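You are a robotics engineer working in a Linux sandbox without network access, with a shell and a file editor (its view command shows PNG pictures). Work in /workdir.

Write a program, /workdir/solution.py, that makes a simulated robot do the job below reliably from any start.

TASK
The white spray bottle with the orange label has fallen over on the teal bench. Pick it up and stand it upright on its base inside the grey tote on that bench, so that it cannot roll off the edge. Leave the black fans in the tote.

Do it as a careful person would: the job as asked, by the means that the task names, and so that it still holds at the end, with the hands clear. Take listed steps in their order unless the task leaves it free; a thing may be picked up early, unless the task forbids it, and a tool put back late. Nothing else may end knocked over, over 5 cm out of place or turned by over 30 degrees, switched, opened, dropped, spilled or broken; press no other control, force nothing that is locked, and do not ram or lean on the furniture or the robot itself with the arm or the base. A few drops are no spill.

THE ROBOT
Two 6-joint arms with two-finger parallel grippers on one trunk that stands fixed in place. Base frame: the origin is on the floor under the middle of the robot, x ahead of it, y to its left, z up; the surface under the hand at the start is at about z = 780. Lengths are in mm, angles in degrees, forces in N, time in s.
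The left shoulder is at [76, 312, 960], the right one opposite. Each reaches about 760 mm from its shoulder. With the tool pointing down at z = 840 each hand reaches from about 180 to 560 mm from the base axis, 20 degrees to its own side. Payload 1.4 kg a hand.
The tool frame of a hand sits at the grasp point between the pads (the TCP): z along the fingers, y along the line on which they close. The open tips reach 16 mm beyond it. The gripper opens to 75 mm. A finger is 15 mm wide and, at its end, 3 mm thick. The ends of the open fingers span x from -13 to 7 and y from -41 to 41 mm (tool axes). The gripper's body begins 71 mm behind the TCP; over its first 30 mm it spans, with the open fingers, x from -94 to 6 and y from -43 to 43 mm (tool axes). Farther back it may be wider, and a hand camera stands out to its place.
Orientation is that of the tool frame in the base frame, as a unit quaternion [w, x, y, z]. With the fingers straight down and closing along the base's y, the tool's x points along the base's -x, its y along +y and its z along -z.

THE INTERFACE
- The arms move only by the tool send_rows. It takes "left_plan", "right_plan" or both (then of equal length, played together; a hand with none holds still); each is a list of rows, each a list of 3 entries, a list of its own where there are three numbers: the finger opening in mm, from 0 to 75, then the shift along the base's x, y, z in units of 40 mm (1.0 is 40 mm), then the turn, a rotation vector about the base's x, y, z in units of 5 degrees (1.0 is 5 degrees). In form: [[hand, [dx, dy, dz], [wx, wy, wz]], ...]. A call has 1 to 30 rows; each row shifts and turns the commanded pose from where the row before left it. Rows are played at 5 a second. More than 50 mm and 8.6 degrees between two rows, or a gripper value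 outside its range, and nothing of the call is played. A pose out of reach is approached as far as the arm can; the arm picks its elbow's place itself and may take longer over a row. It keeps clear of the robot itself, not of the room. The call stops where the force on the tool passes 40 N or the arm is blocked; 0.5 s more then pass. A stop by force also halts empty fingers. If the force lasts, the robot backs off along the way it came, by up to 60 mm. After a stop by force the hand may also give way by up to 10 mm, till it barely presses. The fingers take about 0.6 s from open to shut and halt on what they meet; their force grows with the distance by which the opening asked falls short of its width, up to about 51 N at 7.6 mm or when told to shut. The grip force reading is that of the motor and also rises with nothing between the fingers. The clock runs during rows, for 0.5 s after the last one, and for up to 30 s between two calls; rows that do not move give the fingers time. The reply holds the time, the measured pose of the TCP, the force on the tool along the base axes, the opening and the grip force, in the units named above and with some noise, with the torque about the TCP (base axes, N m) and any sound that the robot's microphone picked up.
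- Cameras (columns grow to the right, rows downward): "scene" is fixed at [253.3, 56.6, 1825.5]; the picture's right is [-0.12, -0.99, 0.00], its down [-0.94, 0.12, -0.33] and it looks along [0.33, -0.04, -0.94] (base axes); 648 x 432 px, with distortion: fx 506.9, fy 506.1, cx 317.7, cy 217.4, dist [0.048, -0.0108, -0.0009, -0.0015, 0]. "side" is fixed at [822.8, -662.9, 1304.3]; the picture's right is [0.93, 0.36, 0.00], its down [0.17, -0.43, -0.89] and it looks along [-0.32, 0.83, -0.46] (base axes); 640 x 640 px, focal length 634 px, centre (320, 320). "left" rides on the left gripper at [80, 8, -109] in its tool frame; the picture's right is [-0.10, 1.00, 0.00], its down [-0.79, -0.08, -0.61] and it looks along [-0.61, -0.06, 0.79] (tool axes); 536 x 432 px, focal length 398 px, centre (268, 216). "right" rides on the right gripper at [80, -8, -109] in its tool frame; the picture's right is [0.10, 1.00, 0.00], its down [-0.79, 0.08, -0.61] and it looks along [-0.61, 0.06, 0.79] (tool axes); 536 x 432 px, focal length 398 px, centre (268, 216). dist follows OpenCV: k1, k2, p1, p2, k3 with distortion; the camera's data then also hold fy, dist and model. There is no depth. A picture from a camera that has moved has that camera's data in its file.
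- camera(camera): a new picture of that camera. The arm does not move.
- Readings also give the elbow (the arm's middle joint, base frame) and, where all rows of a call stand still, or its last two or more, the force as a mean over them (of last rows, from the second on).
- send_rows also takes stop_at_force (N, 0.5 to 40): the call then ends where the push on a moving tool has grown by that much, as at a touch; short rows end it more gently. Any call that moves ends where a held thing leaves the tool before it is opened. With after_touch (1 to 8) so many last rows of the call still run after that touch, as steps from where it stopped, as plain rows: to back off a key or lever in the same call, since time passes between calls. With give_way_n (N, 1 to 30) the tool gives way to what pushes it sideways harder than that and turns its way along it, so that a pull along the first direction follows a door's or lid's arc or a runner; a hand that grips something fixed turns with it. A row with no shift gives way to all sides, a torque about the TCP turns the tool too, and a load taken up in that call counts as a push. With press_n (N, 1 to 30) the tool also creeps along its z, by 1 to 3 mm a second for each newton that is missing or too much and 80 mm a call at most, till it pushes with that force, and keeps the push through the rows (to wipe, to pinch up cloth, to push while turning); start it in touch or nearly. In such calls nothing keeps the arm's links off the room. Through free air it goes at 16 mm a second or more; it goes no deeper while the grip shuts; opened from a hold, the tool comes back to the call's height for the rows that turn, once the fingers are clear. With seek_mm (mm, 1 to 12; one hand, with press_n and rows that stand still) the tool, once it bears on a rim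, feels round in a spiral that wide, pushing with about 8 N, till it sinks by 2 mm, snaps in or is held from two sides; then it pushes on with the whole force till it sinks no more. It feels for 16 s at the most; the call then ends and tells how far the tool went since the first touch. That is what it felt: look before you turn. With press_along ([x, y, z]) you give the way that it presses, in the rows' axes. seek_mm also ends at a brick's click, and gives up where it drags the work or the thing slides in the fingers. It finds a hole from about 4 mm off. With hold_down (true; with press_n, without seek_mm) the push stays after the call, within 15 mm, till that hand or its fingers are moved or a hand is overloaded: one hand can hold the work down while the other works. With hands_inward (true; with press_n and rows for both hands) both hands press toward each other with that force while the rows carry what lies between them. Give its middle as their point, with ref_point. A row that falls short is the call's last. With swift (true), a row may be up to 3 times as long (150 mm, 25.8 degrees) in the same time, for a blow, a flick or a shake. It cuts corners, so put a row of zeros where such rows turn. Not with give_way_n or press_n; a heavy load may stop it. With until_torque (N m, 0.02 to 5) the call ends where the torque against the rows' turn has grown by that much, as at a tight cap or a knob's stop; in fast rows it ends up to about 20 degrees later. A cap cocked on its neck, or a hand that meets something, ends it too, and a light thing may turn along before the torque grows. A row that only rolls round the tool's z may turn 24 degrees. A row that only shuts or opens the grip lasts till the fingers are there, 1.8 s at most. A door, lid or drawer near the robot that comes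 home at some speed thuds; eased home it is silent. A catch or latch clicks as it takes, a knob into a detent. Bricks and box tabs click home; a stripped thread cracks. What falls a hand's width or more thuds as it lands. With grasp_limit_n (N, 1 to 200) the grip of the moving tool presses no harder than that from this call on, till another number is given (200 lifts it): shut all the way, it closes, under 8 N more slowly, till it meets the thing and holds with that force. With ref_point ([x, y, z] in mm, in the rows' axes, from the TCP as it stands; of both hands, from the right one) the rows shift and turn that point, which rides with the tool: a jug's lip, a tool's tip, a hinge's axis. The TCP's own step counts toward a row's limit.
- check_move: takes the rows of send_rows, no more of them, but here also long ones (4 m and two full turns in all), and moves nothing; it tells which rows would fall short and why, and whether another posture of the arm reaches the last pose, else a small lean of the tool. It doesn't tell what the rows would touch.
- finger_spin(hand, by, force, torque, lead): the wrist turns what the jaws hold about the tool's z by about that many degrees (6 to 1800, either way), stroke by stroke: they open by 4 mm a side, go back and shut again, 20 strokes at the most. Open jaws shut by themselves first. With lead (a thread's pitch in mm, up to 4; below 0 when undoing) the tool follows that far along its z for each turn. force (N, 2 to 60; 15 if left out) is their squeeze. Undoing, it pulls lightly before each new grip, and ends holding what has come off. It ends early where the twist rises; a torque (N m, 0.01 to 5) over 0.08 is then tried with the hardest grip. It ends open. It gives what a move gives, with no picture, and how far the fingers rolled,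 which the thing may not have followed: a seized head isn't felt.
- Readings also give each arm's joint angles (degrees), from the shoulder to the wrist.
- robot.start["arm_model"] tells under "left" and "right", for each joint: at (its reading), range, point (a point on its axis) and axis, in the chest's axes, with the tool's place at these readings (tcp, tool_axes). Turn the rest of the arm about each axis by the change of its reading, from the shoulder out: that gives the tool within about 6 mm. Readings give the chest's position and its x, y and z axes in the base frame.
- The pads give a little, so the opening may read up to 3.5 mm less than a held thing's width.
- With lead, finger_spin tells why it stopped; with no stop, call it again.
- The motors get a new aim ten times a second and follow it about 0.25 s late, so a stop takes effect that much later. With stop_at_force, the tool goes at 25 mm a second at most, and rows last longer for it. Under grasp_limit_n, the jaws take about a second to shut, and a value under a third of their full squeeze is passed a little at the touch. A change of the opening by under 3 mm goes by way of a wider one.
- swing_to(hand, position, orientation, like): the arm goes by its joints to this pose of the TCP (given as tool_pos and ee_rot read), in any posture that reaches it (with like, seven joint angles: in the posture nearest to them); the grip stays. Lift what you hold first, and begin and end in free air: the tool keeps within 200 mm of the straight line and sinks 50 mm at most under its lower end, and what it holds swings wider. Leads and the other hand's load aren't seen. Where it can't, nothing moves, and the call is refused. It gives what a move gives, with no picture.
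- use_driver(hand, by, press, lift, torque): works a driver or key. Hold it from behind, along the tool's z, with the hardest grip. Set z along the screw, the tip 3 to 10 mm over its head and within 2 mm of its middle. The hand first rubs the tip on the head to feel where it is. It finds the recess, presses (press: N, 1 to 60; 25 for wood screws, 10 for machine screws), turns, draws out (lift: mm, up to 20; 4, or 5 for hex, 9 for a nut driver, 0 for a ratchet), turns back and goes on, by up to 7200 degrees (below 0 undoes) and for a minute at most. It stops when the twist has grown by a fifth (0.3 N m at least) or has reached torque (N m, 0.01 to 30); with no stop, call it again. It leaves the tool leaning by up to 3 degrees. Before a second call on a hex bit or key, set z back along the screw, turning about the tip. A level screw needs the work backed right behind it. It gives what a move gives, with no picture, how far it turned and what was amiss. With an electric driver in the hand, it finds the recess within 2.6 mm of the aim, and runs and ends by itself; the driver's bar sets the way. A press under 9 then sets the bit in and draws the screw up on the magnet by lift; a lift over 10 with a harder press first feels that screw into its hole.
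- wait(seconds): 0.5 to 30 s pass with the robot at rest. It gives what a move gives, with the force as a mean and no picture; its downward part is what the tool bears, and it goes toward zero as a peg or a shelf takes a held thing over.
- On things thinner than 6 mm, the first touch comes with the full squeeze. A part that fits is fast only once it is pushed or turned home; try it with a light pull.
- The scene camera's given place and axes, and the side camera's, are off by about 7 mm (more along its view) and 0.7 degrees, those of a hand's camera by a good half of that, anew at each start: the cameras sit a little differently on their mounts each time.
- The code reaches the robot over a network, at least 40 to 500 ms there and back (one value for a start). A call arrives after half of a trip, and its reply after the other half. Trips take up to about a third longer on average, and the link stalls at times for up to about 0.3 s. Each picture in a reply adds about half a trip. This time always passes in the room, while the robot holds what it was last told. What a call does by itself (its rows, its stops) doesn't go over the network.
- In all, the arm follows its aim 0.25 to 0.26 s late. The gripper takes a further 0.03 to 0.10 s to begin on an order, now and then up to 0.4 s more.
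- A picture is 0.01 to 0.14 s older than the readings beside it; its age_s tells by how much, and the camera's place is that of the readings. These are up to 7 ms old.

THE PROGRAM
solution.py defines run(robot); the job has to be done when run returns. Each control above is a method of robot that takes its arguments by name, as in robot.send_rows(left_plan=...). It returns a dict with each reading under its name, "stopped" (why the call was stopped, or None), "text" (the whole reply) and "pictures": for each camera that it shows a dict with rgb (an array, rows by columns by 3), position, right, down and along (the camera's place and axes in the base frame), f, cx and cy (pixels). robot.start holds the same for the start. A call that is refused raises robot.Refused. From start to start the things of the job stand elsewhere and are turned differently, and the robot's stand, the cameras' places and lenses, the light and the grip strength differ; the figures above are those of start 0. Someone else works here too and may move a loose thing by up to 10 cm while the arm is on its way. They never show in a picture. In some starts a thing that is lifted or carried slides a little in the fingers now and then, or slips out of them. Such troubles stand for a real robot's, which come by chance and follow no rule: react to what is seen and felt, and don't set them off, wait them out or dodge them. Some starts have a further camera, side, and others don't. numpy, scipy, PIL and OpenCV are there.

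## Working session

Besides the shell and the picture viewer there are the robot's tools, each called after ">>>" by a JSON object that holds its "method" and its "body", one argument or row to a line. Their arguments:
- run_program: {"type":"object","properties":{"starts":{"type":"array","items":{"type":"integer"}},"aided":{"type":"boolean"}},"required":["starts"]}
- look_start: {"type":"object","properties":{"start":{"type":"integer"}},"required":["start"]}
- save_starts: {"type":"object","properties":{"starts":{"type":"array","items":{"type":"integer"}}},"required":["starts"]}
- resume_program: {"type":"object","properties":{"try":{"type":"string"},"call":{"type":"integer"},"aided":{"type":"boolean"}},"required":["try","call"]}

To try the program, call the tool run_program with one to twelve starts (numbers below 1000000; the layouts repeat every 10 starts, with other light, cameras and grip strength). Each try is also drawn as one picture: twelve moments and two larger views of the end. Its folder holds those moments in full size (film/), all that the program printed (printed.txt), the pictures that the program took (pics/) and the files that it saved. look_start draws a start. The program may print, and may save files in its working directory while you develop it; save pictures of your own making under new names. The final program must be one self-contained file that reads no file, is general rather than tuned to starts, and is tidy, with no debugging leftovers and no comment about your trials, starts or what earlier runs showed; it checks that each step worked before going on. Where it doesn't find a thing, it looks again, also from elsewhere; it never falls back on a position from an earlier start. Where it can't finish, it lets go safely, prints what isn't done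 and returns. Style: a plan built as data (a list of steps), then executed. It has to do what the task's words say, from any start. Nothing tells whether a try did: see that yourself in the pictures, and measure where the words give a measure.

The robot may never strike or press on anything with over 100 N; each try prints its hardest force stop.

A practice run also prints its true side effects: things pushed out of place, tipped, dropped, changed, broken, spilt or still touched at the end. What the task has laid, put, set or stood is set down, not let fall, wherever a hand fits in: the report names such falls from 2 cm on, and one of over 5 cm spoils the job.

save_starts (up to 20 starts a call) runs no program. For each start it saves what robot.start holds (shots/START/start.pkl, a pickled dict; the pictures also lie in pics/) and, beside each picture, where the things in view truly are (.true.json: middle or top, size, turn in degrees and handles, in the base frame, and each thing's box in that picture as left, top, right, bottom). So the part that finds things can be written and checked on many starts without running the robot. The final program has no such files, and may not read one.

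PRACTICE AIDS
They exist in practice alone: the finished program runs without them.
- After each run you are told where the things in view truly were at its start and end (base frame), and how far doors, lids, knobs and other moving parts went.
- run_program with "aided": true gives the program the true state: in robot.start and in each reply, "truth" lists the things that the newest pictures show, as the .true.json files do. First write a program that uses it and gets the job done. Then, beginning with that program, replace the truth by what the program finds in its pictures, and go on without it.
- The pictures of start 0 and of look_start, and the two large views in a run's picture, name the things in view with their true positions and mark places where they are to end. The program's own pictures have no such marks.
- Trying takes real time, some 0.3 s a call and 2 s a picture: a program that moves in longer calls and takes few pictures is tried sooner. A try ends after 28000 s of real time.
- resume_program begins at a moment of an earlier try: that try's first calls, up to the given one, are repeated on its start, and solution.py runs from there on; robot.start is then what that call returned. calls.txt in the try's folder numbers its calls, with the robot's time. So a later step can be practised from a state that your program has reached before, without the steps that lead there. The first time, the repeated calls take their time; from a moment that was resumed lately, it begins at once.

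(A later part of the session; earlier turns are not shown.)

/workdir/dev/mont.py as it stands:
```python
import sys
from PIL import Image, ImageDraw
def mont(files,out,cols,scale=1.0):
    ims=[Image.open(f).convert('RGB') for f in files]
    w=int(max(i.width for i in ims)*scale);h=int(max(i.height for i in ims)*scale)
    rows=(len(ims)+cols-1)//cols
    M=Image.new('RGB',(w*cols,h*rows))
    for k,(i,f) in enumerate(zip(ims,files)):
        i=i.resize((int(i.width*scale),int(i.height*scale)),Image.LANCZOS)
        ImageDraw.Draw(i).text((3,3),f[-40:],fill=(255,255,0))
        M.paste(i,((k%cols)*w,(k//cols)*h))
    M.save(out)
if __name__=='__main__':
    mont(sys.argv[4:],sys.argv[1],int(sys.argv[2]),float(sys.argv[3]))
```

View /workdir/dev/a.png

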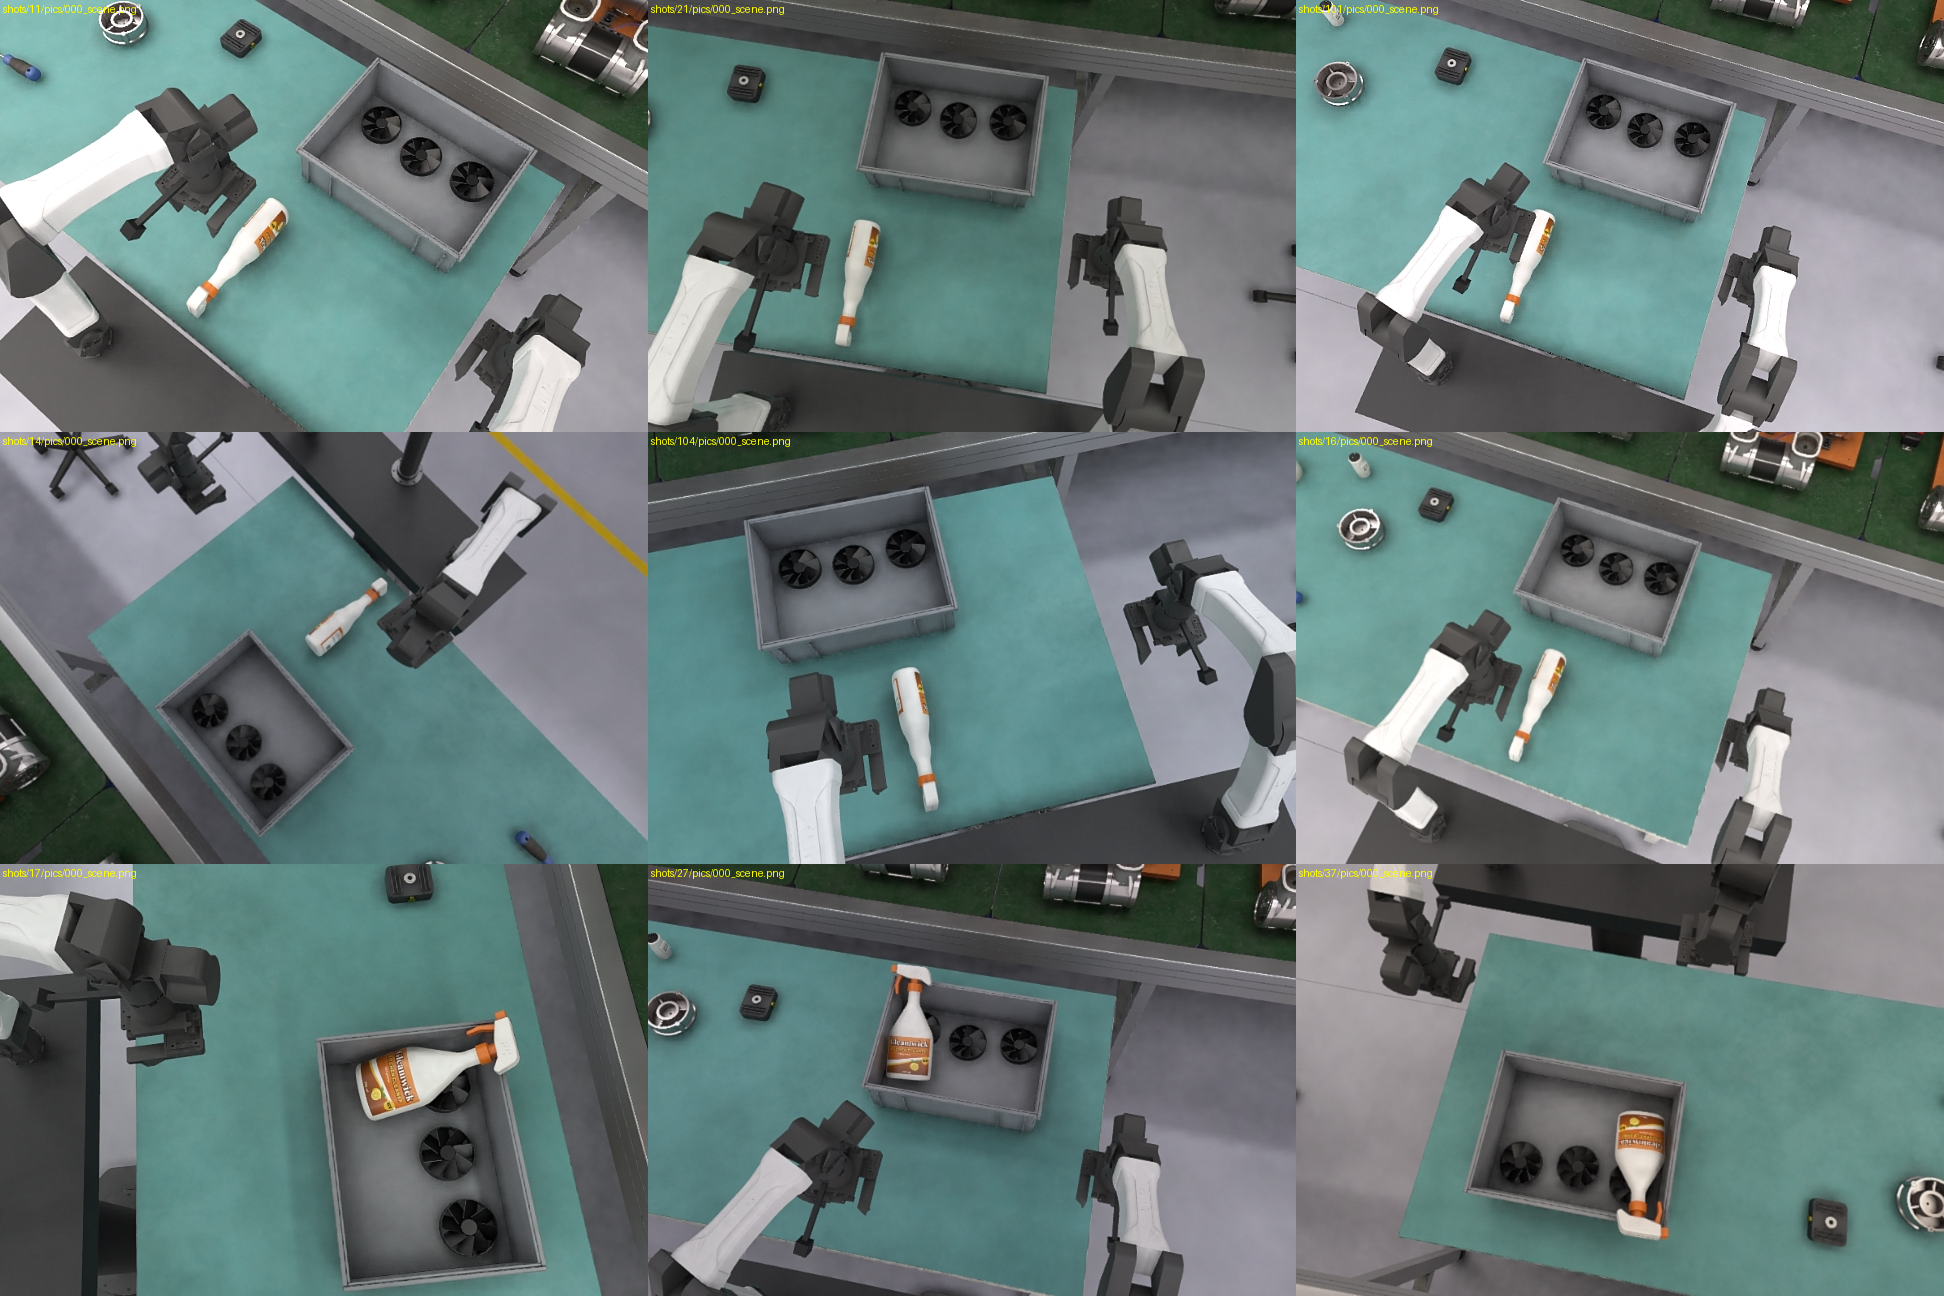

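View /workdir/dev/b.png

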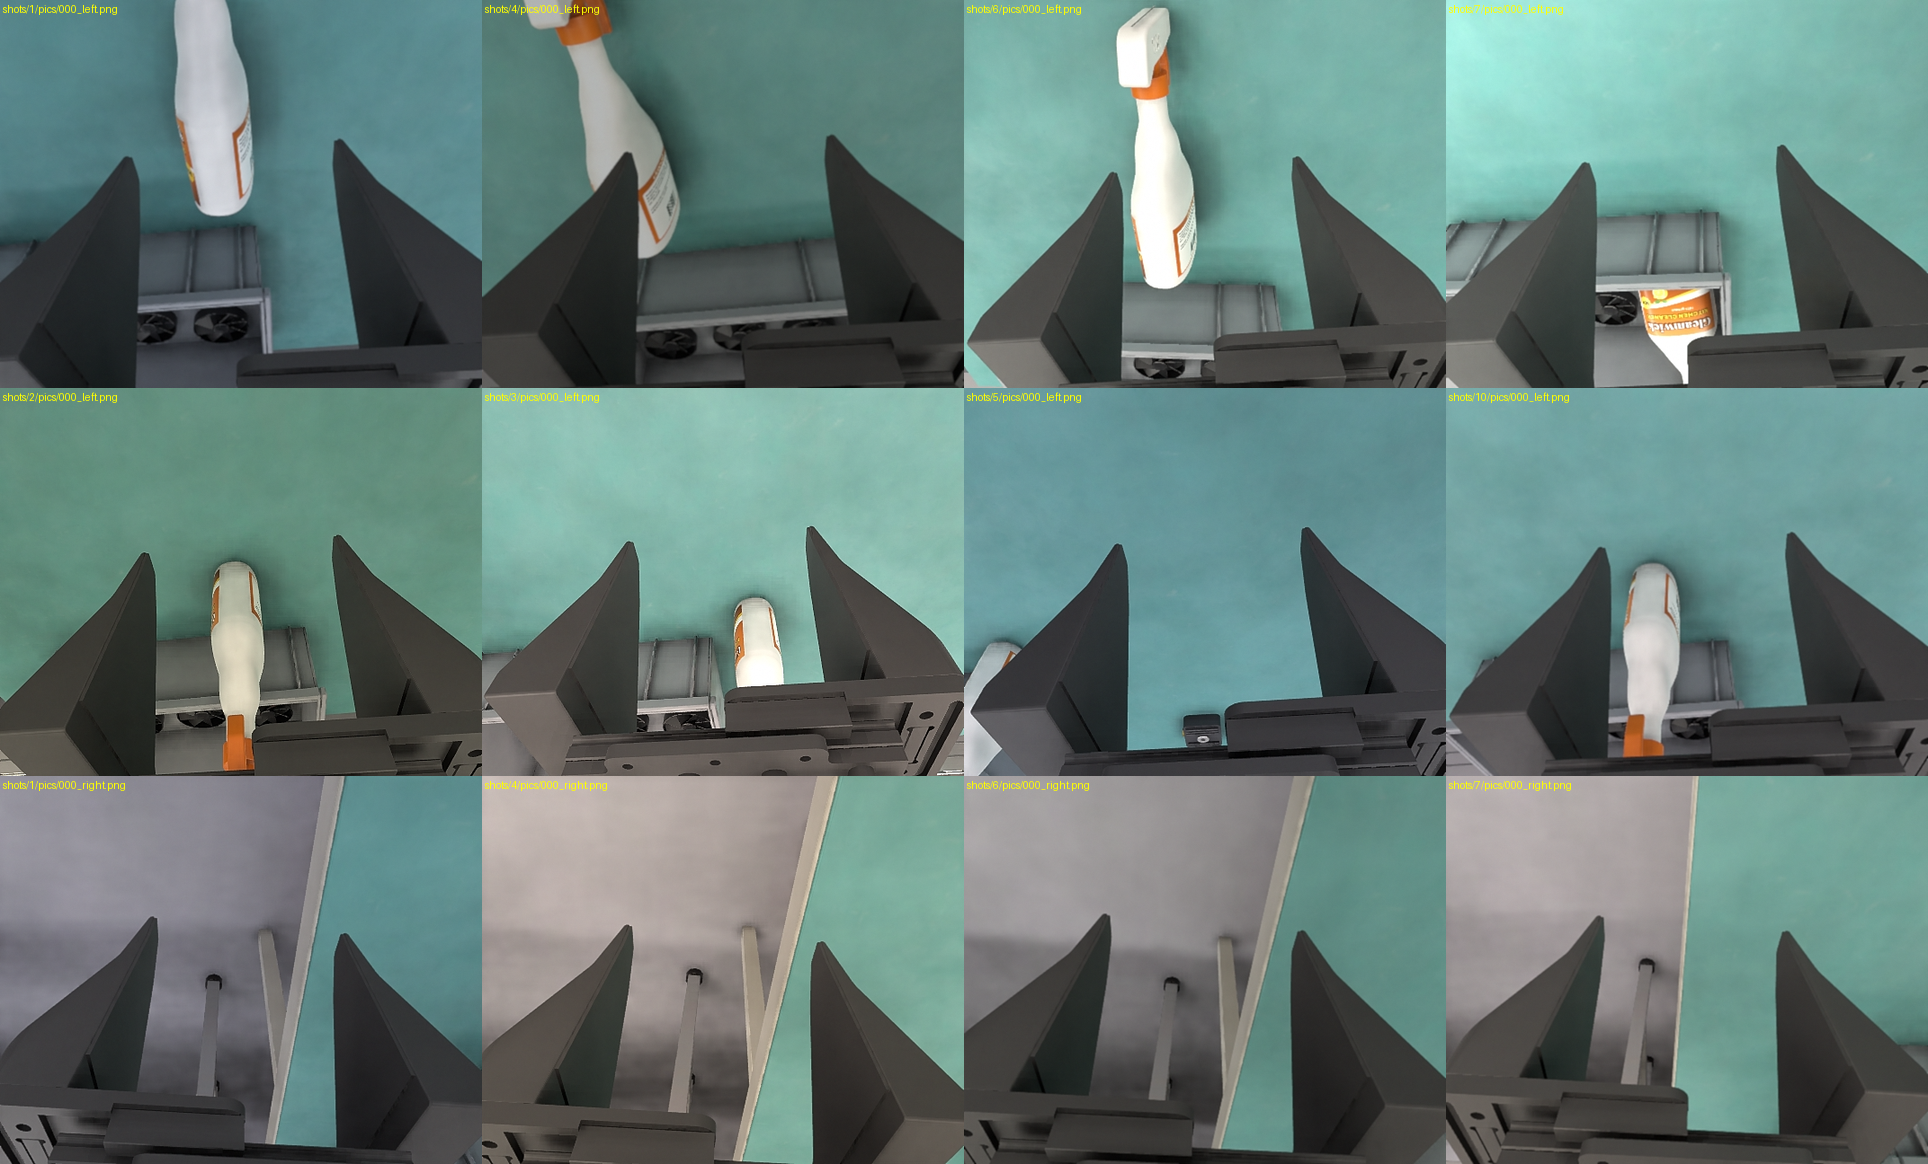

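```bash
cd /workdir; python3 - <<'E'
from PIL import Image
import json
out=Image.new('RGB',(1900,900))
x=0
for s,c in [(0,'side'),(10,'side'),(6,'side'),(17,'scene'),(2,'side')]:
    im=Image.open(f'shots/{s}/pics/000_{c}.png')
    t=[t for t in json.load(open(f'shots/{s}/pics/000_{c}.true.json'))['things'] if t['name']=='spray bottle'][0]
    b=t['box'];cr=im.crop((b[0]-8,b[1]-8,b[2]+8,b[3]+8))
    if cr.width>cr.height: cr=cr.rotate(90,expand=True)
    k=min(880/cr.height,400/cr.width)
    cr=cr.resize((int(cr.width*k),int(cr.height*k)),Image.BICUBIC)
    out.paste(cr,(x,0));x+=cr.width
out.save('dev/a.png')
E
cat shots/7/pics/000_side.true.json; echo; cat shots/17/pics/000_scene.true.json; echo; cat shots/3/pics/000_side.true.json; python3 -c "
import numpy,scipy,cv2;print(numpy.__version__,scipy.__version__,cv2.__version__)
import matplotlib"; free -g
```

```text
{"time_s": 0.0, "things": [{"name": "spray bottle", "centre": [754.0, 185.0, 868.0], "size": [111.0, 58.0, 270.0], "yaw": -85.0, "tilt": 64, "foot_top_z": [779.0, 956.0], "box": [381, 353, 562, 406]}, {"name": "grey fan tote 3", "top": [708.0, 50.0, 784.0], "size": [268.0, 368.0], "yaw": 0.0}, {"name": "spare fan", "centre": [765.0, 51.0, 793.0], "size": [94.0, 94.0, 18.0], "yaw": 46.0, "tilt": 0, "foot_top_z": [784.0, 802.0], "box": [378, 432, 428, 465]}]}
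{"time_s": 0.0, "things": [{"name": "spray bottle", "centre": [754.0, 185.0, 868.0], "size": [111.0, 58.0, 270.0], "yaw": -85.0, "tilt": 64, "foot_top_z": [779.0, 956.0], "box": [356, 146, 521, 256]}, {"name": "grey fan tote 3", "top": [708.0, 50.0, 784.0], "size": [268.0, 368.0], "yaw": 0.0}, {"name": "spare fan", "centre": [765.0, 51.0, 793.0], "size": [94.0, 94.0, 18.0], "yaw": 46.0, "tilt": 0, "foot_top_z": [784.0, 802.0], "box": [419, 262, 476, 317]}]}
{"time_s": 0.0, "things": [{"name": "spray bottle", "centre": [562.0, 200.0, 915.0], "size": [111.0, 58.0, 270.0], "yaw": 0.0, "tilt": 0, "foot_top_z": [780.0, 1050.0], "box": [410, 263, 479, 396]}, {"name": "grey fan tote 3", "top": [730.0, -56.0, 784.0], "size": [268.0, 368.0], "yaw": 0.0}, {"name": "spare fan", "centre": [787.0, -54.0, 793.0], "size": [94.0, 94.0, 18.0], "yaw": 45.0, "tilt": 0, "foot_top_z": [784.0, 802.0], "box": [186, 407, 252, 473]}, {"name": "spray bottle trigger", "centre": [526.0, 200.0, 1005.0], "handles": [[519.0, 200.0, 1000.0]], "moves": "turns", "axis": [0.0, -1.0, 0.0], "pivot": [530.0, 200.0, 1028.0], "now": -0.0, "shut_open": [0.0, 20.0]}, {"name": "grey fan tote 3", "centre": [730.0, -56.0, 840.0], "size": [400.0, 300.0, 120.0], "yaw": 90.0, "tilt": 0, "foot_top_z": [780.0, 900.0], "box": [45, 244, 401, 546]}, {"name": "spare fan", "centre": [801.0, -179.0, 793.0], "size": [94.0, 94.0, 18.0], "yaw": 26.0, "tilt": 0, "foot_top_z": [784.0, 802.0], "box": [103, 387, 170, 452]}]}2.3.5 1.16.1 4.12.0
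               total        used        free      shared  buff/cache   available
Mem:               3           0           3           0           0           3
Swap:              0           0           0Traceback (most recent call last):
  File "<string>", line 3, in <module>
    import matplotlib
ModuleNotFoundError: No module named 'matplotlib'
```

View /workdir/dev/a.png

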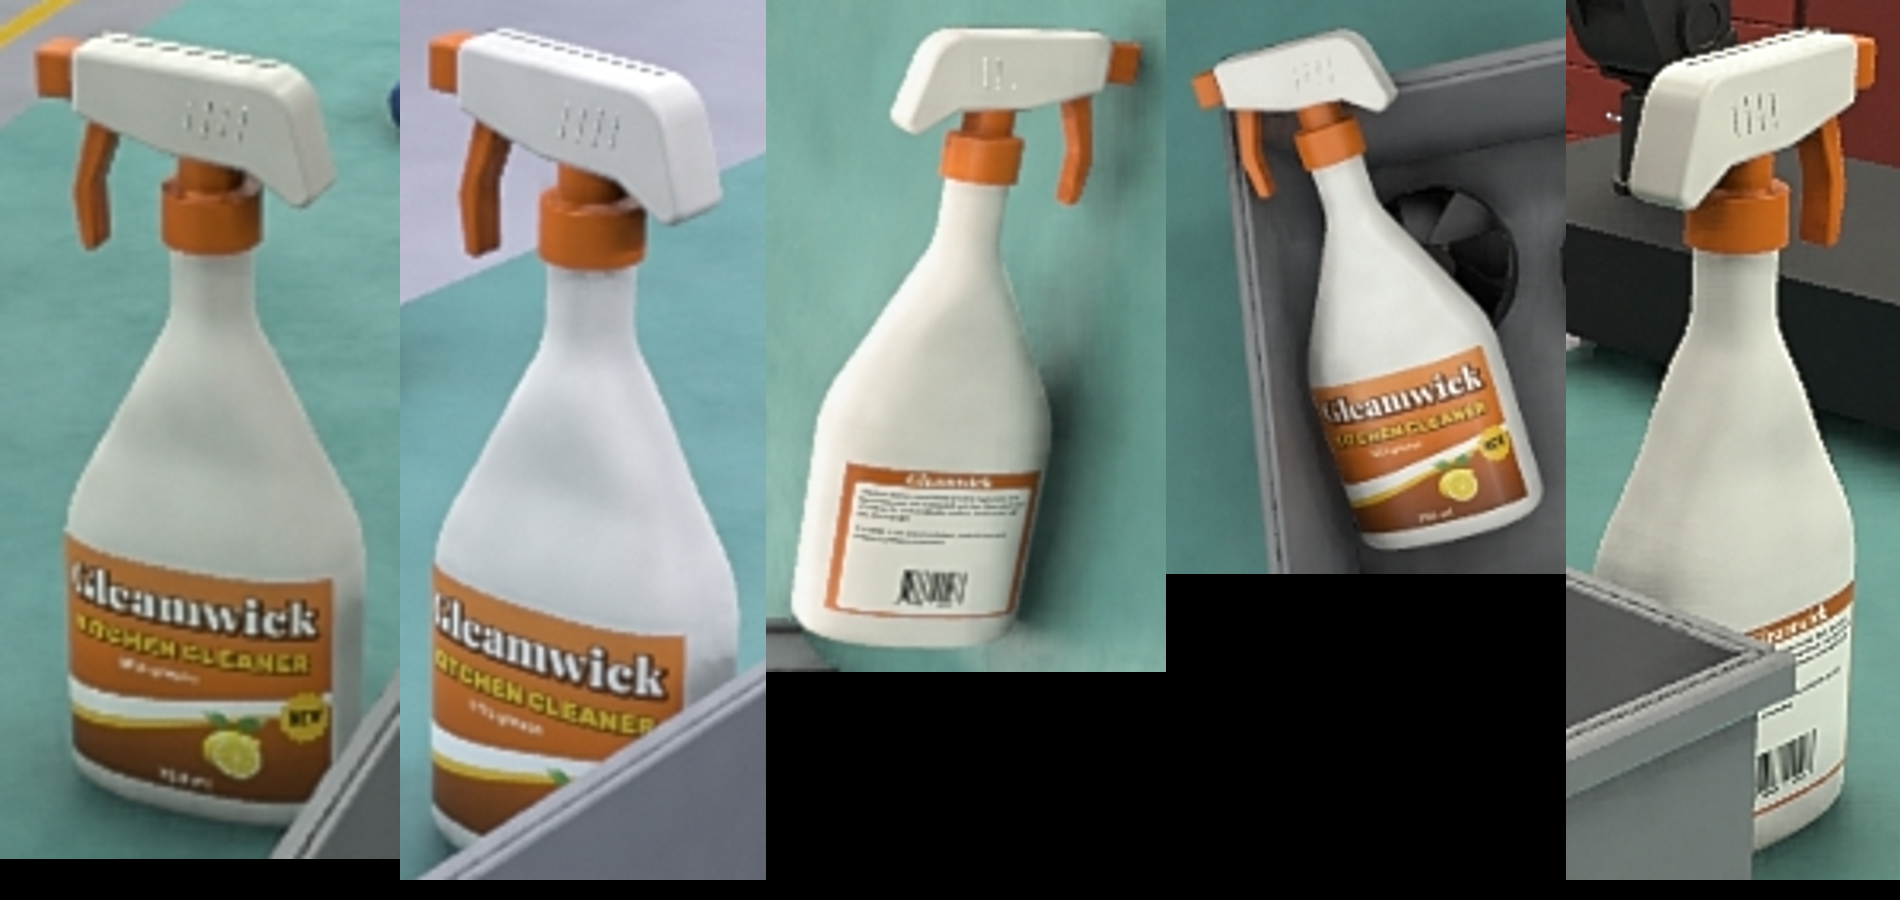

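```bash
cd /workdir; cat > dev/kin.py <<'E'
import numpy as np
from scipy.spatial.transform import Rotation as Rot
UPPER, FORE, BEND, WRIST, HAND, OFFSET = 264.0, 252.3, 13.76, 74.0, 166.4, 44.0
SIDE={'left':1,'right':-1}
LO=np.array([-148,-88,2,-88,2,-118.]);HI=np.array([173,118,175,88,178,118.])
def quat(q): return Rot.from_quat([q[1],q[2],q[3],q[0]]).as_matrix()
def rv(v): return Rot.from_rotvec(np.radians(v)).as_matrix()
def fk(hand,q):
    s=SIDE[hand]
    a=np.radians(-s*q[0]); r=np.array([np.cos(a),np.sin(a),0]); n=np.array([-np.sin(a),np.cos(a),0]); Z=np.array([0,0,1.])
    d=lambda t: r*np.sin(np.radians(t))+Z*np.cos(np.radians(t))
    sh=np.array([60,300*s,960.])+20*r
    el=sh+UPPER*d(q[1]); j4=el+FORE*d(q[1]+q[2]-BEND); t=q[1]+q[2]+q[3]
    w=j4+WRIST*d(t)
    R=np.column_stack([d(t+90),n,d(t)])
    R=R@rv([-s*(q[4]-90),0,0])@rv([0,0,-s*q[5]])
    return w+R@np.array([OFFSET,0,HAND]),R,[sh,el,j4,w]
def ik(hand,p,R):
    """vectorised: p (...,3), R (...,3,3) -> q (...,6), margin"""
    s=SIDE[hand]
    w=p-R[...,:,0]*OFFSET-R[...,:,2]*HAND-np.array([60,300*s,960.])
    a=np.arctan2(w[...,1],w[...,0]); c,sn=np.cos(a),np.sin(a)
    z=R[...,:,2]; zr=z[...,0]*c+z[...,1]*sn; zn=-z[...,0]*sn+z[...,1]*c
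    t=np.arctan2(zr,z[...,2])%(2*np.pi)
    lean=np.arcsin(np.clip(zn,-1,1))
    u=np.hypot(w[...,0],w[...,1])-20-WRIST*np.sin(t); v=w[...,2]-WRIST*np.cos(t)
    D=np.hypot(u,v)
    ce=(D*D-UPPER**2-FORE**2)/(2*UPPER*FORE); e=np.arccos(np.clip(ce,-1,1))
    q2=np.arctan2(u,v)-np.arctan2(FORE*np.sin(e),UPPER+FORE*np.cos(e))
    q3=e+np.radians(BEND); q4=t-q2-q3
    x0=np.stack([c*np.cos(t),sn*np.cos(t),-np.sin(t)],-1)
    roll=np.arctan2(-(R[...,:,1]*x0).sum(-1),(R[...,:,0]*x0).sum(-1))
    q=np.degrees(np.stack([-s*a,q2,q3,(q4+np.pi)%(2*np.pi)-np.pi,np.pi/2+s*lean,-s*roll],-1))
    m=np.minimum(np.minimum(q-LO,HI-q).min(-1),(UPPER+FORE-D))
    return q,m
if __name__=='__main__':
    import pickle,glob
    for f in glob.glob('shots/*/start.pkl')[:6]:
        d=pickle.load(open(f,'rb'))
        for h in SIDE:
            q=np.delete(d['arm_model'][h]['at'],2)
            p,R,_=fk(h,q); R0=quat(d[h+'_ee_rot'])
            print(h,np.round(p-d[h+'_tool_pos'],1),np.round(np.degrees(Rot.from_matrix(R@R0.T).as_rotvec()),2),np.round(ik(h,np.array(d[h+'_tool_pos']),R0)[0]-q,2))
    rng=np.random.default_rng(0)
    for h in SIDE:
        q=np.array([20,30,80,20,50,70.]);p,R,_=fk(h,q);print(ik(h,p,R))
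        m=d['arm_model'][h];P=np.array(m['tcp']);A=np.array(m['tool_axes']).T
        dq=np.insert(q,2,0)-m['at']
        for i in range(6,-1,-1):
            Q=rv(np.array(m['axis'][i])*dq[i]);P=Q@(P-m['point'][i])+m['point'][i];A=Q@A
        print(P+[0,0,960]-p,np.round(np.degrees(Rot.from_matrix(R@A.T).as_rotvec()),2))
E
python3 dev/kin.py
```

```text
left [-0.1 -0.1 -0.2] [-0.04 -0.03  0.03] [ 0.    0.06 -0.1   0.08  0.03 -0.03]
right [-0.1  0.  -0.1] [ 0.05 -0.03 -0.01] [ 0.02  0.04 -0.08  0.07  0.05  0.01]
left [-0.  -0.  -0.2] [-0.09  0.05 -0.  ] [ 0.04 -0.02 -0.02  0.01  0.1   0.04]
right [-0.1  0.   0.1] [-0.01  0.02  0.04] [-0.01  0.01 -0.   -0.03 -0.01  0.03]
left [ 0.3  0.  -0.2] [-0.   -0.08 -0.  ] [ 0.01  0.02 -0.05  0.1  -0.03  0.02]
right [ 0.  0. -0.] [0.03 0.04 0.02] [ 0.01 -0.04  0.05 -0.04  0.03  0.02]
left [-0.1 -0.1  0.1] [ 0.02 -0.07 -0.05] [ 0.01  0.08 -0.06  0.04  0.02  0.05]
right [-0.2 -0.  -0.2] [ 0.1   0.03 -0.01] [ 0.03  0.1  -0.17  0.11  0.09  0.01]
left [ 0.1 -0.  -0.1] [-0.08 -0.04  0.05] [ 0.04  0.04 -0.06  0.08  0.07 -0.01]
right [ 0.   0.1 -0.1] [ 0.08 -0.02 -0.03] [ 0.02  0.02 -0.04  0.04  0.08 -0.02]
left [ 0.1 -0.1  0. ] [ 0.09 -0.02  0.09] [-0.05 -0.04  0.05 -0.03 -0.09 -0.14]
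right [-0.1  0.1 -0.1] [-0.04 -0.02 -0.02] [-0.03  0.04 -0.07  0.06 -0.04 -0.05]
(array([20., 30., 80., 20., 50., 70.]), np.float64(48.0))
[-0.02002148  0.1342695   0.004153  ] [-0.  0.  0.]
(array([20., 30., 80., 20., 50., 70.]), np.float64(48.0))
[ 0.03058931 -0.06561088  0.12880182] [-0.   -0.    0.01]
```

>>> {"method": "save_starts", "body": {
  "starts": [20,22,23,24,25,26,30,31,32,33,34,35,36,40,41,42,43,44,45,46]
}}

```text
shots/20: start.pkl, pics/000_scene.true.json, pics/000_right.true.json, pics/000_left.true.json, pics/000_side.true.json
shots/22: start.pkl, pics/000_scene.true.json, pics/000_right.true.json, pics/000_left.true.json, pics/000_side.true.json
shots/23: start.pkl, pics/000_scene.true.json, pics/000_right.true.json, pics/000_left.true.json, pics/000_side.true.json
shots/24: start.pkl, pics/000_scene.true.json, pics/000_right.true.json, pics/000_left.true.json, pics/000_side.true.json
shots/25: start.pkl, pics/000_scene.true.json, pics/000_right.true.json, pics/000_left.true.json, pics/000_side.true.json
shots/26: start.pkl, pics/000_scene.true.json, pics/000_right.true.json, pics/000_left.true.json, pics/000_side.true.json
shots/30: start.pkl, pics/000_scene.true.json, pics/000_right.true.json, pics/000_left.true.json, pics/000_side.true.json
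shots/31: start.pkl, pics/000_scene.true.json, pics/000_right.true.json, pics/000_left.true.json, pics/000_side.true.json
shots/32: start.pkl, pics/000_scene.true.json, pics/000_right.true.json, pics/000_left.true.json, pics/000_side.true.json
shots/33: start.pkl, pics/000_scene.true.json, pics/000_right.true.json, pics/000_left.true.json, pics/000_side.true.json
shots/34: start.pkl, pics/000_scene.true.json, pics/000_right.true.json, pics/000_left.true.json, pics/000_side.true.json
shots/35: start.pkl, pics/000_scene.true.json, pics/000_right.true.json, pics/000_left.true.json, pics/000_side.true.json
shots/36: start.pkl, pics/000_scene.true.json, pics/000_right.true.json, pics/000_left.true.json, pics/000_side.true.json
shots/40: start.pkl, pics/000_scene.true.json, pics/000_right.true.json, pics/000_left.true.json, pics/000_side.true.json
shots/41: start.pkl, pics/000_scene.true.json, pics/000_right.true.json, pics/000_left.true.json, pics/000_side.true.json
shots/42: start.pkl, pics/000_scene.true.json, pics/000_right.true.json, pics/000_left.true.json, pics/000_side.true.json
shots/43: start.pkl, pics/000_scene.true.json, pics/000_right.true.json, pics/000_left.true.json, pics/000_side.true.json
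shots/44: start.pkl, pics/000_scene.true.json, pics/000_right.true.json, pics/000_left.true.json, pics/000_side.true.json
shots/45: start.pkl, pics/000_scene.true.json, pics/000_right.true.json, pics/000_left.true.json, pics/000_side.true.json
shots/46: start.pkl, pics/000_scene.true.json, pics/000_right.true.json, pics/000_left.true.json, pics/000_side.true.json
```

```bash
cd /workdir; cat > dev/exp_common.py <<'E'
import pickle
def logrot(R): return np.degrees(Rot.from_matrix(R).as_rotvec())
def tool(az,pitch,roll=0):
    return rv([0,0,az])@rv([0,-pitch,0])@np.diag([-1.,1,-1])@rv([0,0,roll])
class X:
    def __init__(s,robot):
        s.r=robot; s.last=robot.start; s.log=[]
        s.cmd={h:(np.array(s.last[h+'_tool_pos']),quat(s.last[h+'_ee_rot'])) for h in SIDE}
        s.gap={h:75 for h in SIDE}
    def rep(s,h,tag=''):
        r=s.last;p=np.array(r[h+'_tool_pos']);R=quat(r[h+'_ee_rot'])
        print(tag,'t',r['t'],'p',p,'err',np.round(p-s.cmd[h][0],1),np.round(logrot(R@s.cmd[h][1].T),1),'F',r[h+'_wrist_force'],'T',r[h+'_ft_torque'],'gap',r[h+'_finger_gap'],r[h+'_grasp_force'],'stop',r['stopped'],'pics',list(r['pictures']))
    def play(s,h,poses,gap=None,tag='',**kw):
        if gap is not None: s.gap[h]=gap
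        rows=[]
        for p,R in poses:
            rows.append([s.gap[h],((p-s.cmd[h][0])/40).tolist(),(logrot(R@s.cmd[h][1].T)/5).tolist()]);s.cmd[h]=(p,R)
        for i in range(0,len(rows),30):
            s.last=s.r.send_rows(**{h+'_plan':rows[i:i+30]},**kw)
        s.rep(h,tag)
    def joint(s,h,p,R,tag='',**kw):
        q0=ik(h,*s.cmd[h])[0];q1,m=ik(h,np.array(p,float),R)
        if m<0: print('UNREACH',tag,q1,m);return
        n=int(max(np.abs(q1-q0).max()/4,np.linalg.norm(p-s.cmd[h][0])/25,np.linalg.norm(logrot(R@s.cmd[h][1].T))/4))+1
        s.play(h,[fk(h,q0+(q1-q0)*t)[:2] for t in np.arange(1,n+1)/n],tag=tag,**kw)
    def line(s,h,p,R=None,step=15,tag='',**kw):
        p0,R0=s.cmd[h];R=R0 if R is None else R;w=logrot(R@R0.T);p=np.array(p,float)
        n=int(max(np.linalg.norm(p-p0)/step,np.linalg.norm(w)/4))+1
        s.play(h,[(p0+(p-p0)*t,rv(w*t)@R0) for t in np.arange(1,n+1)/n],tag=tag,**kw)
    def grip(s,h,g,n=5,**kw): s.play(h,[s.cmd[h]]*n,gap=g,tag='grip',**kw)
    def pic(s,c,name):
        r=s.r.camera(camera=c); s.log.append((name,c,{k:v for k,v in r.items()}))
        pickle.dump(s.log,open('log.pkl','wb'))
        for t in r.get('truth',[]):
            if 'bottle' in t['name']: print('  ',name,c,{k:t[k] for k in('centre','yaw','tilt','axis','pivot','now') if k in t})
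        return r
def lookat(h,target,az,pitch,roll,dist):
    R=tool(az,pitch,roll);s=SIDE[h]
    d=np.array([-0.61,-0.06*s,0.79]);dn=np.array([-0.79,-0.08*s,-0.61])
    v=d-0.25*dn;v/=np.linalg.norm(v)
    return np.array(target)-R@(np.array([80,8*s,-109])+v*dist),R
E
cat > dev/e1.py <<'E'
def run(robot):
    x=X(robot);h='left'
    print(robot.start['text'])
    B=[515,100,930]
    for i,(az,pi,ro,d) in enumerate([(-60,20,0,400),(-90,25,0,380),(-80,45,0,360),(-40,30,0,330)]):
        x.joint(h,*lookat(h,B,az,pi,ro,d),tag=f'v{i}')
        x.pic('left',f'v{i}')
    print(x.last['text'])
    x.pic('side','s');x.pic('scene','s')
    x.joint(h,[400,330,1080],tool(-20,50),tag='up')
    x.joint(h,[500,330,1020],tool(0,90),tag='hor')
    x.pic('side','hor');x.pic('scene','hor')
    x.joint('right',*lookat('right',[400,330,1040],70,55,0,420),tag='rl')
    x.pic('right','r1')
    x.line(h,[480,300,1020],tool(0,90,-90),tag='rolled')
    x.pic('right','r2');x.pic('side','hor2');x.pic('scene','hor2')
    x.grip(h,0)
    x.pic('right','r3');x.pic('left','shut')
    x.grip(h,40)
    x.pic('left','g40')
    r=robot.check_move(left_plan=[[40,[10,0,0],[0,0,0]]]);print(r)
E
cat dev/kin.py | sed '/^if __name__/,$d' > dev/kin_core.py; cat dev/kin_core.py dev/exp_common.py dev/e1.py > solution.py; python3 - <<'E'
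exec(open('/workdir/solution.py').read())
B=[515,100,930]
for i,(az,pi,ro,d) in enumerate([(-60,20,0,400),(-90,25,0,380),(-80,45,0,360),(-40,30,0,330)]):
    p,R=lookat('left',B,az,pi,ro,d);print(p,ik('left',p,R))
p,R=lookat('right',[400,330,1040],70,55,0,420);print(p,ik('right',p,R))
for p,R in [([400,330,1080],tool(-20,50)),([500,330,1020],tool(0,90)),([480,300,1020],tool(0,90,-90))]: print(ik('left',np.array(p),R))
E
```

```text
[ 439.84363849  245.25486798 1144.20542787] (array([  6.32874795,  38.3630004 ,  13.76      , 115.70904247,
        74.00567893, -51.95544626]), np.float64(-29.497383166042482))
[ 521.76310988  266.42063005 1115.94497542] (array([  0.38876713,  47.87230997,  13.76      , 118.18640694,
        65.00061503, -89.57104436]), np.float64(-79.04627373056758))
[ 485.92773977  299.34958048 1040.53201826] (array([-11.63200345,  40.33472736,  39.57018363, 101.72643081,
        45.02323657, -92.30737764]), np.float64(-13.726430813269317))
[ 409.50423825  194.81429518 1071.11056213] (array([ 13.60043615,   6.7510905 ,  78.33579836,  67.56775574,
        77.1550076 , -23.26241104]), np.float64(20.432244255115094))
[ 313.32106079   67.53393549 1125.69753902] (array([ 50.70823316,   4.49495114,  81.23631954,  40.8391328 ,
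        74.29821462, -11.35240701]), np.float64(47.16086720440767))
(array([-14.52145013, -13.73461133, 104.43376897,  44.82401525,
        64.27013728, -23.85166375]), np.float64(43.175984754718286))
(array([-6.25743430e+00, -3.07208874e+00,  1.46078878e+02, -5.30067890e+01,
        8.37425657e+01, -1.00427300e-15]), np.float64(28.921122273199444))
(array([ -9.8429222 ,   3.12552382, 154.43878603, -67.56430985,
        80.1570778 ,  90.        ]), np.float64(20.4356901509166))
```

```bash
cd /workdir; sed -i 's/\[(-60,20,0,400),(-90,25,0,380),(-80,45,0,360),(-40,30,0,330)\]/[(-40,30,0,380),(-70,55,0,400),(-85,65,0,420),(-50,50,0,380)]/' dev/e1.py; cat dev/kin_core.py dev/exp_common.py dev/e1.py > solution.py; python3 - <<'E'
exec(open('/workdir/solution.py').read())
B=[515,100,930]
for i,(az,pi,ro,d) in enumerate([(-40,30,0,380),(-70,55,0,400),(-85,65,0,420),(-50,50,0,380)]):
    p,R=lookat('left',B,az,pi,ro,d);print(p,ik('left',p,R))
E
```

```text
[ 379.93211721  222.16402357 1100.73288503] (array([  9.71314252,   1.97274823,  76.13517377,  75.39359931,
        75.39435009, -26.83019238]), np.float64(12.606400692637862))
[ 434.2921809   343.78873391 1011.7601482 ] (array([-23.77605597,  22.84417489,  77.81950916,  84.70937352,
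        35.17724852, -96.56403169]), np.float64(3.290626476789228))
[498.27463078 386.60011154 966.4194976 ] (array([ -27.09273156,   70.99427369,   13.76      ,  134.13410585,
         32.88486036, -133.8447276 ]), np.float64(-46.134105849391375))
[ 372.71761613  280.08707333 1028.19098179] (array([-12.69188903, -11.39460089, 111.74862926,  50.97846358,
        47.10393567, -51.22690246]), np.float64(37.021536415499455))
```

```bash
cd /workdir; sed -i 's/(-85,65,0,420)/(-70,60,-40,380)/' dev/e1.py; cat dev/kin_core.py dev/exp_common.py dev/e1.py > solution.py; python3 - <<'E'
exec(open('/workdir/solution.py').read())
B=[515,100,930]
for i,(az,pi,ro,d) in enumerate([(-70,60,-40,380),(-70,60,40,380),(-80,70,90,380)]):
    p,R=lookat('left',B,az,pi,ro,d);print(p,ik('left',p,R))
E
```

```text
[395.2748426  308.31455743 997.73500936] (array([-23.3718044 ,  18.41620143,  91.42668254,  75.97381634,
        30.17135023, -56.72041467]), np.float64(12.026183659953887))
[ 484.03641923  335.99488965 1005.26465552] (array([ -22.40263344,   26.05374051,   79.00362385,   79.09561102,
         30.08712605, -134.79684665]), np.float64(-16.796846649310453))
[ 547.57317335  331.3082552  1018.04873139] (array([-23.07133863,  57.51403129,  38.03749278, 116.30449414,
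        23.74530817, 145.82941801]), np.float64(-28.30449414102243))
```

>>> {"method": "run_program", "body": {
  "starts": [0],
  "aided": true
}}

```text
start 0: the program ran to its end; ended at 36 s after 26 calls; force stops 0; side effects: none; picture: runs/004_start0/film.png
truly, at the start (base frame, mm): spray bottle middle [512.0, 100.0, 915.0], turned 0.0 degrees; grey fan tote 3 top [763.0, 0.0, 784.0], turned 0.0 degrees; spare fan middle [820.0, 2.0, 793.0], turned 45.0 degrees; spray bottle trigger middle [476.0, 100.0, 1005.0], turned to -0.0 degrees (shut 0.0, open 20.0)
truly, at the end (base frame, mm): spray bottle middle [512.0, 100.0, 915.0], turned 0.0 degrees; grey fan tote 3 top [763.0, 0.0, 784.0], turned 0.0 degrees; spare fan middle [820.0, 2.0, 793.0], turned 45.0 degrees; spray bottle trigger middle [476.0, 100.0, 1005.0], turned to -0.0 degrees (shut 0.0, open 20.0)
truly, parts that move: spray bottle trigger turns from 0 (shut) to 20 (open) degrees: -0 at the start, -0 to -0 on the way, -0 at the end
022.4] err [-0.2  0.8  2.4] [ 0.4 -0.3 -0.2] F [-0.3, 0.4, 4.1] T [0.04, 0.12, -0.04] gap 75.1 0.1 stop None pics []
   r2 right {'centre': [512.0, 100.0, 915.0], 'yaw': 0.0, 'tilt': 0}
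   r2 right {'centre': [476.0, 100.0, 1005.0], 'axis': [0.0, -1.0, 0.0], 'pivot': [480.0, 100.0, 1028.0], 'now': -0.0}
   hor2 side {'centre': [512.0, 100.0, 915.0], 'yaw': 0.0, 'tilt': 0}
   hor2 side {'centre': [476.0, 100.0, 1005.0], 'axis': [0.0, -1.0, 0.0], 'pivot': [480.0, 100.0, 1028.0], 'now': -0.0}
   hor2 scene {'centre': [512.0, 100.0, 915.0], 'yaw': 0.0, 'tilt': 0}
   hor2 scene {'centre': [476.0, 100.0, 1005.0], 'axis': [0.0, -1.0, 0.0], 'pivot': [480.0, 100.0, 1028.0], 'now': -0.0}
grip t 33.9 p [ 479.   300.5 1020.3] err [-1.   0.5  0.3] [ 0.5 -0.   0. ] F [-0.4, 0.0, -0.7] T [-0.03, -0.03, -0.03] gap 0.0 39.1 stop None pics []
   r3 right {'centre': [512.0, 100.0, 915.0], 'yaw': 0.0, 'tilt': 0}
   r3 right {'centre': [476.0, 100.0, 1005.0], 'axis': [0.0, -1.0, 0.0], 'pivot': [480.0, 100.0, 1028.0], 'now': -0.0}
   shut left {'centre': [512.0, 100.0, 915.0], 'yaw': 0.0, 'tilt': 0}
   shut left {'centre': [476.0, 100.0, 1005.0], 'axis': [0.0, -1.0, 0.0], 'pivot': [480.0, 100.0, 1028.0], 'now': -0.0}
grip t 35.9 p [ 479.   300.7 1020.5] err [-1.   0.7  0.5] [ 0.5 -0.1  0.1] F [-0.9, 0.7, 2.2] T [-0.04, 0.03, 0.01] gap 40.0 0.1 stop None pics []
   g40 left {'centre': [512.0, 100.0, 915.0], 'yaw': 0.0, 'tilt': 0}
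   g40 left {'centre': [476.0, 100.0, 1005.0], 'axis': [0.0, -1.0, 0.0], 'pivot': [480.0, 100.0, 1028.0], 'now': -0.0}
{'stopped': None, 'text': 'left hand would fall short: row 1 (row 1: the arm is stretched; short by 48.0 mm and 0.0 degrees; no clear posture reaches the last pose from here)', 'left hand would fall short': 'row 1 (row 1: the arm is stretched; short by 48.0 mm and 0.0 degrees; no clear posture reaches the last pose from here)', 'truth': [{'name': 'spray bottle', 'centre': [512.0, 100.0, 915.0], 'size': [111.0, 58.0, 270.0], 'yaw': 0.0, 'tilt': 0, 'foot_top_z': [780.0, 1050.0]}, {'name': 'grey fan tote 3', 'top': [763.0, 0.0, 784.0], 'size': [268.0, 368.0], 'yaw': 0.0}, {'name': 'spare fan', 'centre': [820.0, 2.0, 793.0], 'size': [94.0, 94.0, 18.0], 'yaw': 45.0, 'tilt': 0, 'foot_top_z': [784.0, 802.0]}, {'name': 'spray bottle trigger', 'centre': [476.0, 100.0, 1005.0], 'handles': [[469.0, 100.0, 1000.0]], 'moves': 'turns', 'axis': [0.0, -1.0, 0.0], 'pivot': [480.0, 100.0, 1028.0], 'now': -0.0, 'shut_open': [0.0, 20.0]}], 'pictures': {}}
```

```bash
cd /workdir; ls runs/004_start0 runs/004_start0/pics; grep -v "^   " runs/004_start0/printed.txt | cut -c1-260; cat runs/004_start0/calls.txt | head -8 | cut -c1-300; python3 dev/mont.py dev/a.png 4 0.9 $(ls runs/004_start0/pics/*.png | tail -n +5)
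```

```text
runs/004_start0:
calls.txt
film
film.png
log.pkl
pics
printed.txt
solution.py

runs/004_start0/pics:
000_left.json
000_left.png
000_right.json
000_right.png
000_scene.json
000_scene.png
000_side.json
000_side.png
002_left.json
002_left.png
005_left.json
005_left.png
007_left.json
007_left.png
010_left.json
010_left.png
011_side.json
011_side.png
012_scene.json
012_scene.png
016_side.json
016_side.png
017_scene.json
017_scene.png
020_right.json
020_right.png
023_right.json
023_right.png
024_side.json
024_side.png
025_scene.json
025_scene.png
027_right.json
027_right.png
028_left.json
028_left.png
030_left.json
030_left.png
t: 0.0
left_tool_pos: [247.1, 476.0, 1027.7]
left_ee_rot: [-0.002, -0.003, 1.0, 0.007]
left_wrist_force: [0.0, 0.4, 0.2]
left_ft_torque: [0.0, 0.01, -0.02]
left_finger_gap: 75.1
left_grasp_force: 0.2
left_joint angles: [-36.8, 4.6, 0.0, 89.0, 86.1, 90.7, -36.6]
left_elbow: [92.0, 327.1, 1222.5]
right_tool_pos: [256.7, -91.4, 1029.3]
right_ee_rot: [0.0, -0.002, 1.0, -0.004]
right_wrist_force: [0.4, -0.1, 0.1]
right_ft_torque: [-0.01, 0.0, -0.03]
right_finger_gap: 75.1
right_grasp_force: 0.1
right_joint angles: [41.1, 11.6, 0.0, 80.5, 88.2, 90.3, 40.9]
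right_elbow: [116.3, -250.6, 1217.1]
chest position: [-0.2, 0.2, 959.9]
chest axes: [[1.0, 0.0, 0.0], [0.0, 1.0, 0.0], [0.0, 0.0, 1.0]]
v0 t 3.2 p [ 378.4  224.  1096.4] err [-1.5  1.8 -4.3] [ 0.5  0.8 -0.2] F [3.3, 0.0, 2.1] T [0.12, 0.09, 0.05] gap 75.1 0.0 stop None pics []
v1 t 7.5 p [ 433.7  342.8 1013.4] err [-0.6 -1.   1.6] [0.9 0.  0.1] F [-3.4, -2.8, -0.9] T [0.06, 0.03, 0.05] gap 75.1 0.1 stop None pics []
v2 t 10.4 p [395.9 310.1 994.4] err [ 0.6  1.8 -3.3] [ 0.4  0.1 -0.3] F [6.6, 5.4, 1.9] T [0.14, 0.03, -0.06] gap 75.1 0.0 stop None pics []
v3 t 12.9 p [ 373.8  280.2 1028.6] err [1.1 0.1 0.4] [-0.4 -0.1 -0.2] F [2.3, 1.9, 1.3] T [-0.04, 0.0, -0.09] gap 75.1 0.2 stop None pics []
t: 12.9
left_tool_pos: [373.8, 280.2, 1028.6]
left_ee_rot: [0.385, 0.383, 0.82, -0.182]
left_wrist_force: [2.3, 1.9, 1.3]
left_ft_torque: [-0.04, 0.0, -0.09]
left_finger_gap: 75.1
left_grasp_force: 0.2
left_joint angles: [-12.9, -11.1, 0.0, 111.5, 51.0, 46.6, -51.4]
left_elbow: [27.0, 292.5, 1216.1]
right_tool_pos: [256.8, -91.4, 1029.2]
right_ee_rot: [0.0, -0.002, 1.0, -0.004]
right_wrist_force: [0.1, 0.5, 0.4]
right_ft_torque: [0.0, -0.05, 0.01]
right_finger_gap: 75.1
right_grasp_force: 0.0
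right_joint angles: [41.1, 11.6, 0.0, 80.5, 88.2, 90.4, 40.9]
right_elbow: [116.3, -250.6, 1217.1]
left joints allow a turn about the tool's z of: [60.0, -180.0]
chest position: [-0.2, 0.2, 959.9]
chest axes: [[1.0, 0.0, 0.0], [0.0, 1.0, 0.0], [0.0, 0.0, 1.0]]
up t 15.4 p [ 399.2  327.  1073. ] err [-0.8 -3.  -7. ] [-0.   0.9 -0.6] F [-2.6, -1.6, -4.6] T [0.05, 0.02, -0.01] gap 75.1 0.1 stop None pics []
hor t 21.0 p [ 500.2  330.7 1023.1] err [0.2 0.7 3.1] [ 0.2 -0.2 -0.4] F [-0.7, 0.4, 3.1] T [0.06, 0.09, -0.04] gap 75.1 0.0 stop None pics []
rl t 26.2 p [ 315.    66.7 1118.9] err [ 1.7 -0.8 -6.8] [-0.8  1.  -0.8] F [1.9, 1.8, 1.1] T [-0.1, 0.04, -0.1] gap 75.1 0.1 stop None pics []
rolled t 31.4 p [ 479.8  300.8 1022.4] err [-0.2  0.8  2.4] [ 0.4 -0.3 -0.2] F [-0.3, 0.4, 4.1] T [0.04, 0.12, -0.04] gap 75.1 0.1 stop None pics []
grip t 33.9 p [ 479.   300.5 1020.3] err [-1.   0.5  0.3] [ 0.5 -0.   0. ] F [-0.4, 0.0, -0.7] T [-0.03, -0.03, -0.03] gap 0.0 39.1 stop None pics []
grip t 35.9 p [ 479.   300.7 1020.5] err [-1.   0.7  0.5] [ 0.5 -0.1  0.1] F [-0.9, 0.7, 2.2] T [-0.04, 0.03, 0.01] gap 40.0 0.1 stop None pics []
{'stopped': None, 'text': 'left hand would fall short: row 1 (row 1: the arm is stretched; short by 48.0 mm and 0.0 degrees; no clear posture reaches the last pose from here)', 'left hand would fall short': 'row 1 (row 1: the arm is stretched; short by 48.0 mm
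1 3.2 s send_rows
2 3.2 s camera
3 7.5 s send_rows
4 7.5 s camera
5 10.4 s send_rows
6 10.5 s camera
7 12.9 s send_rows
8 12.9 s camera
```

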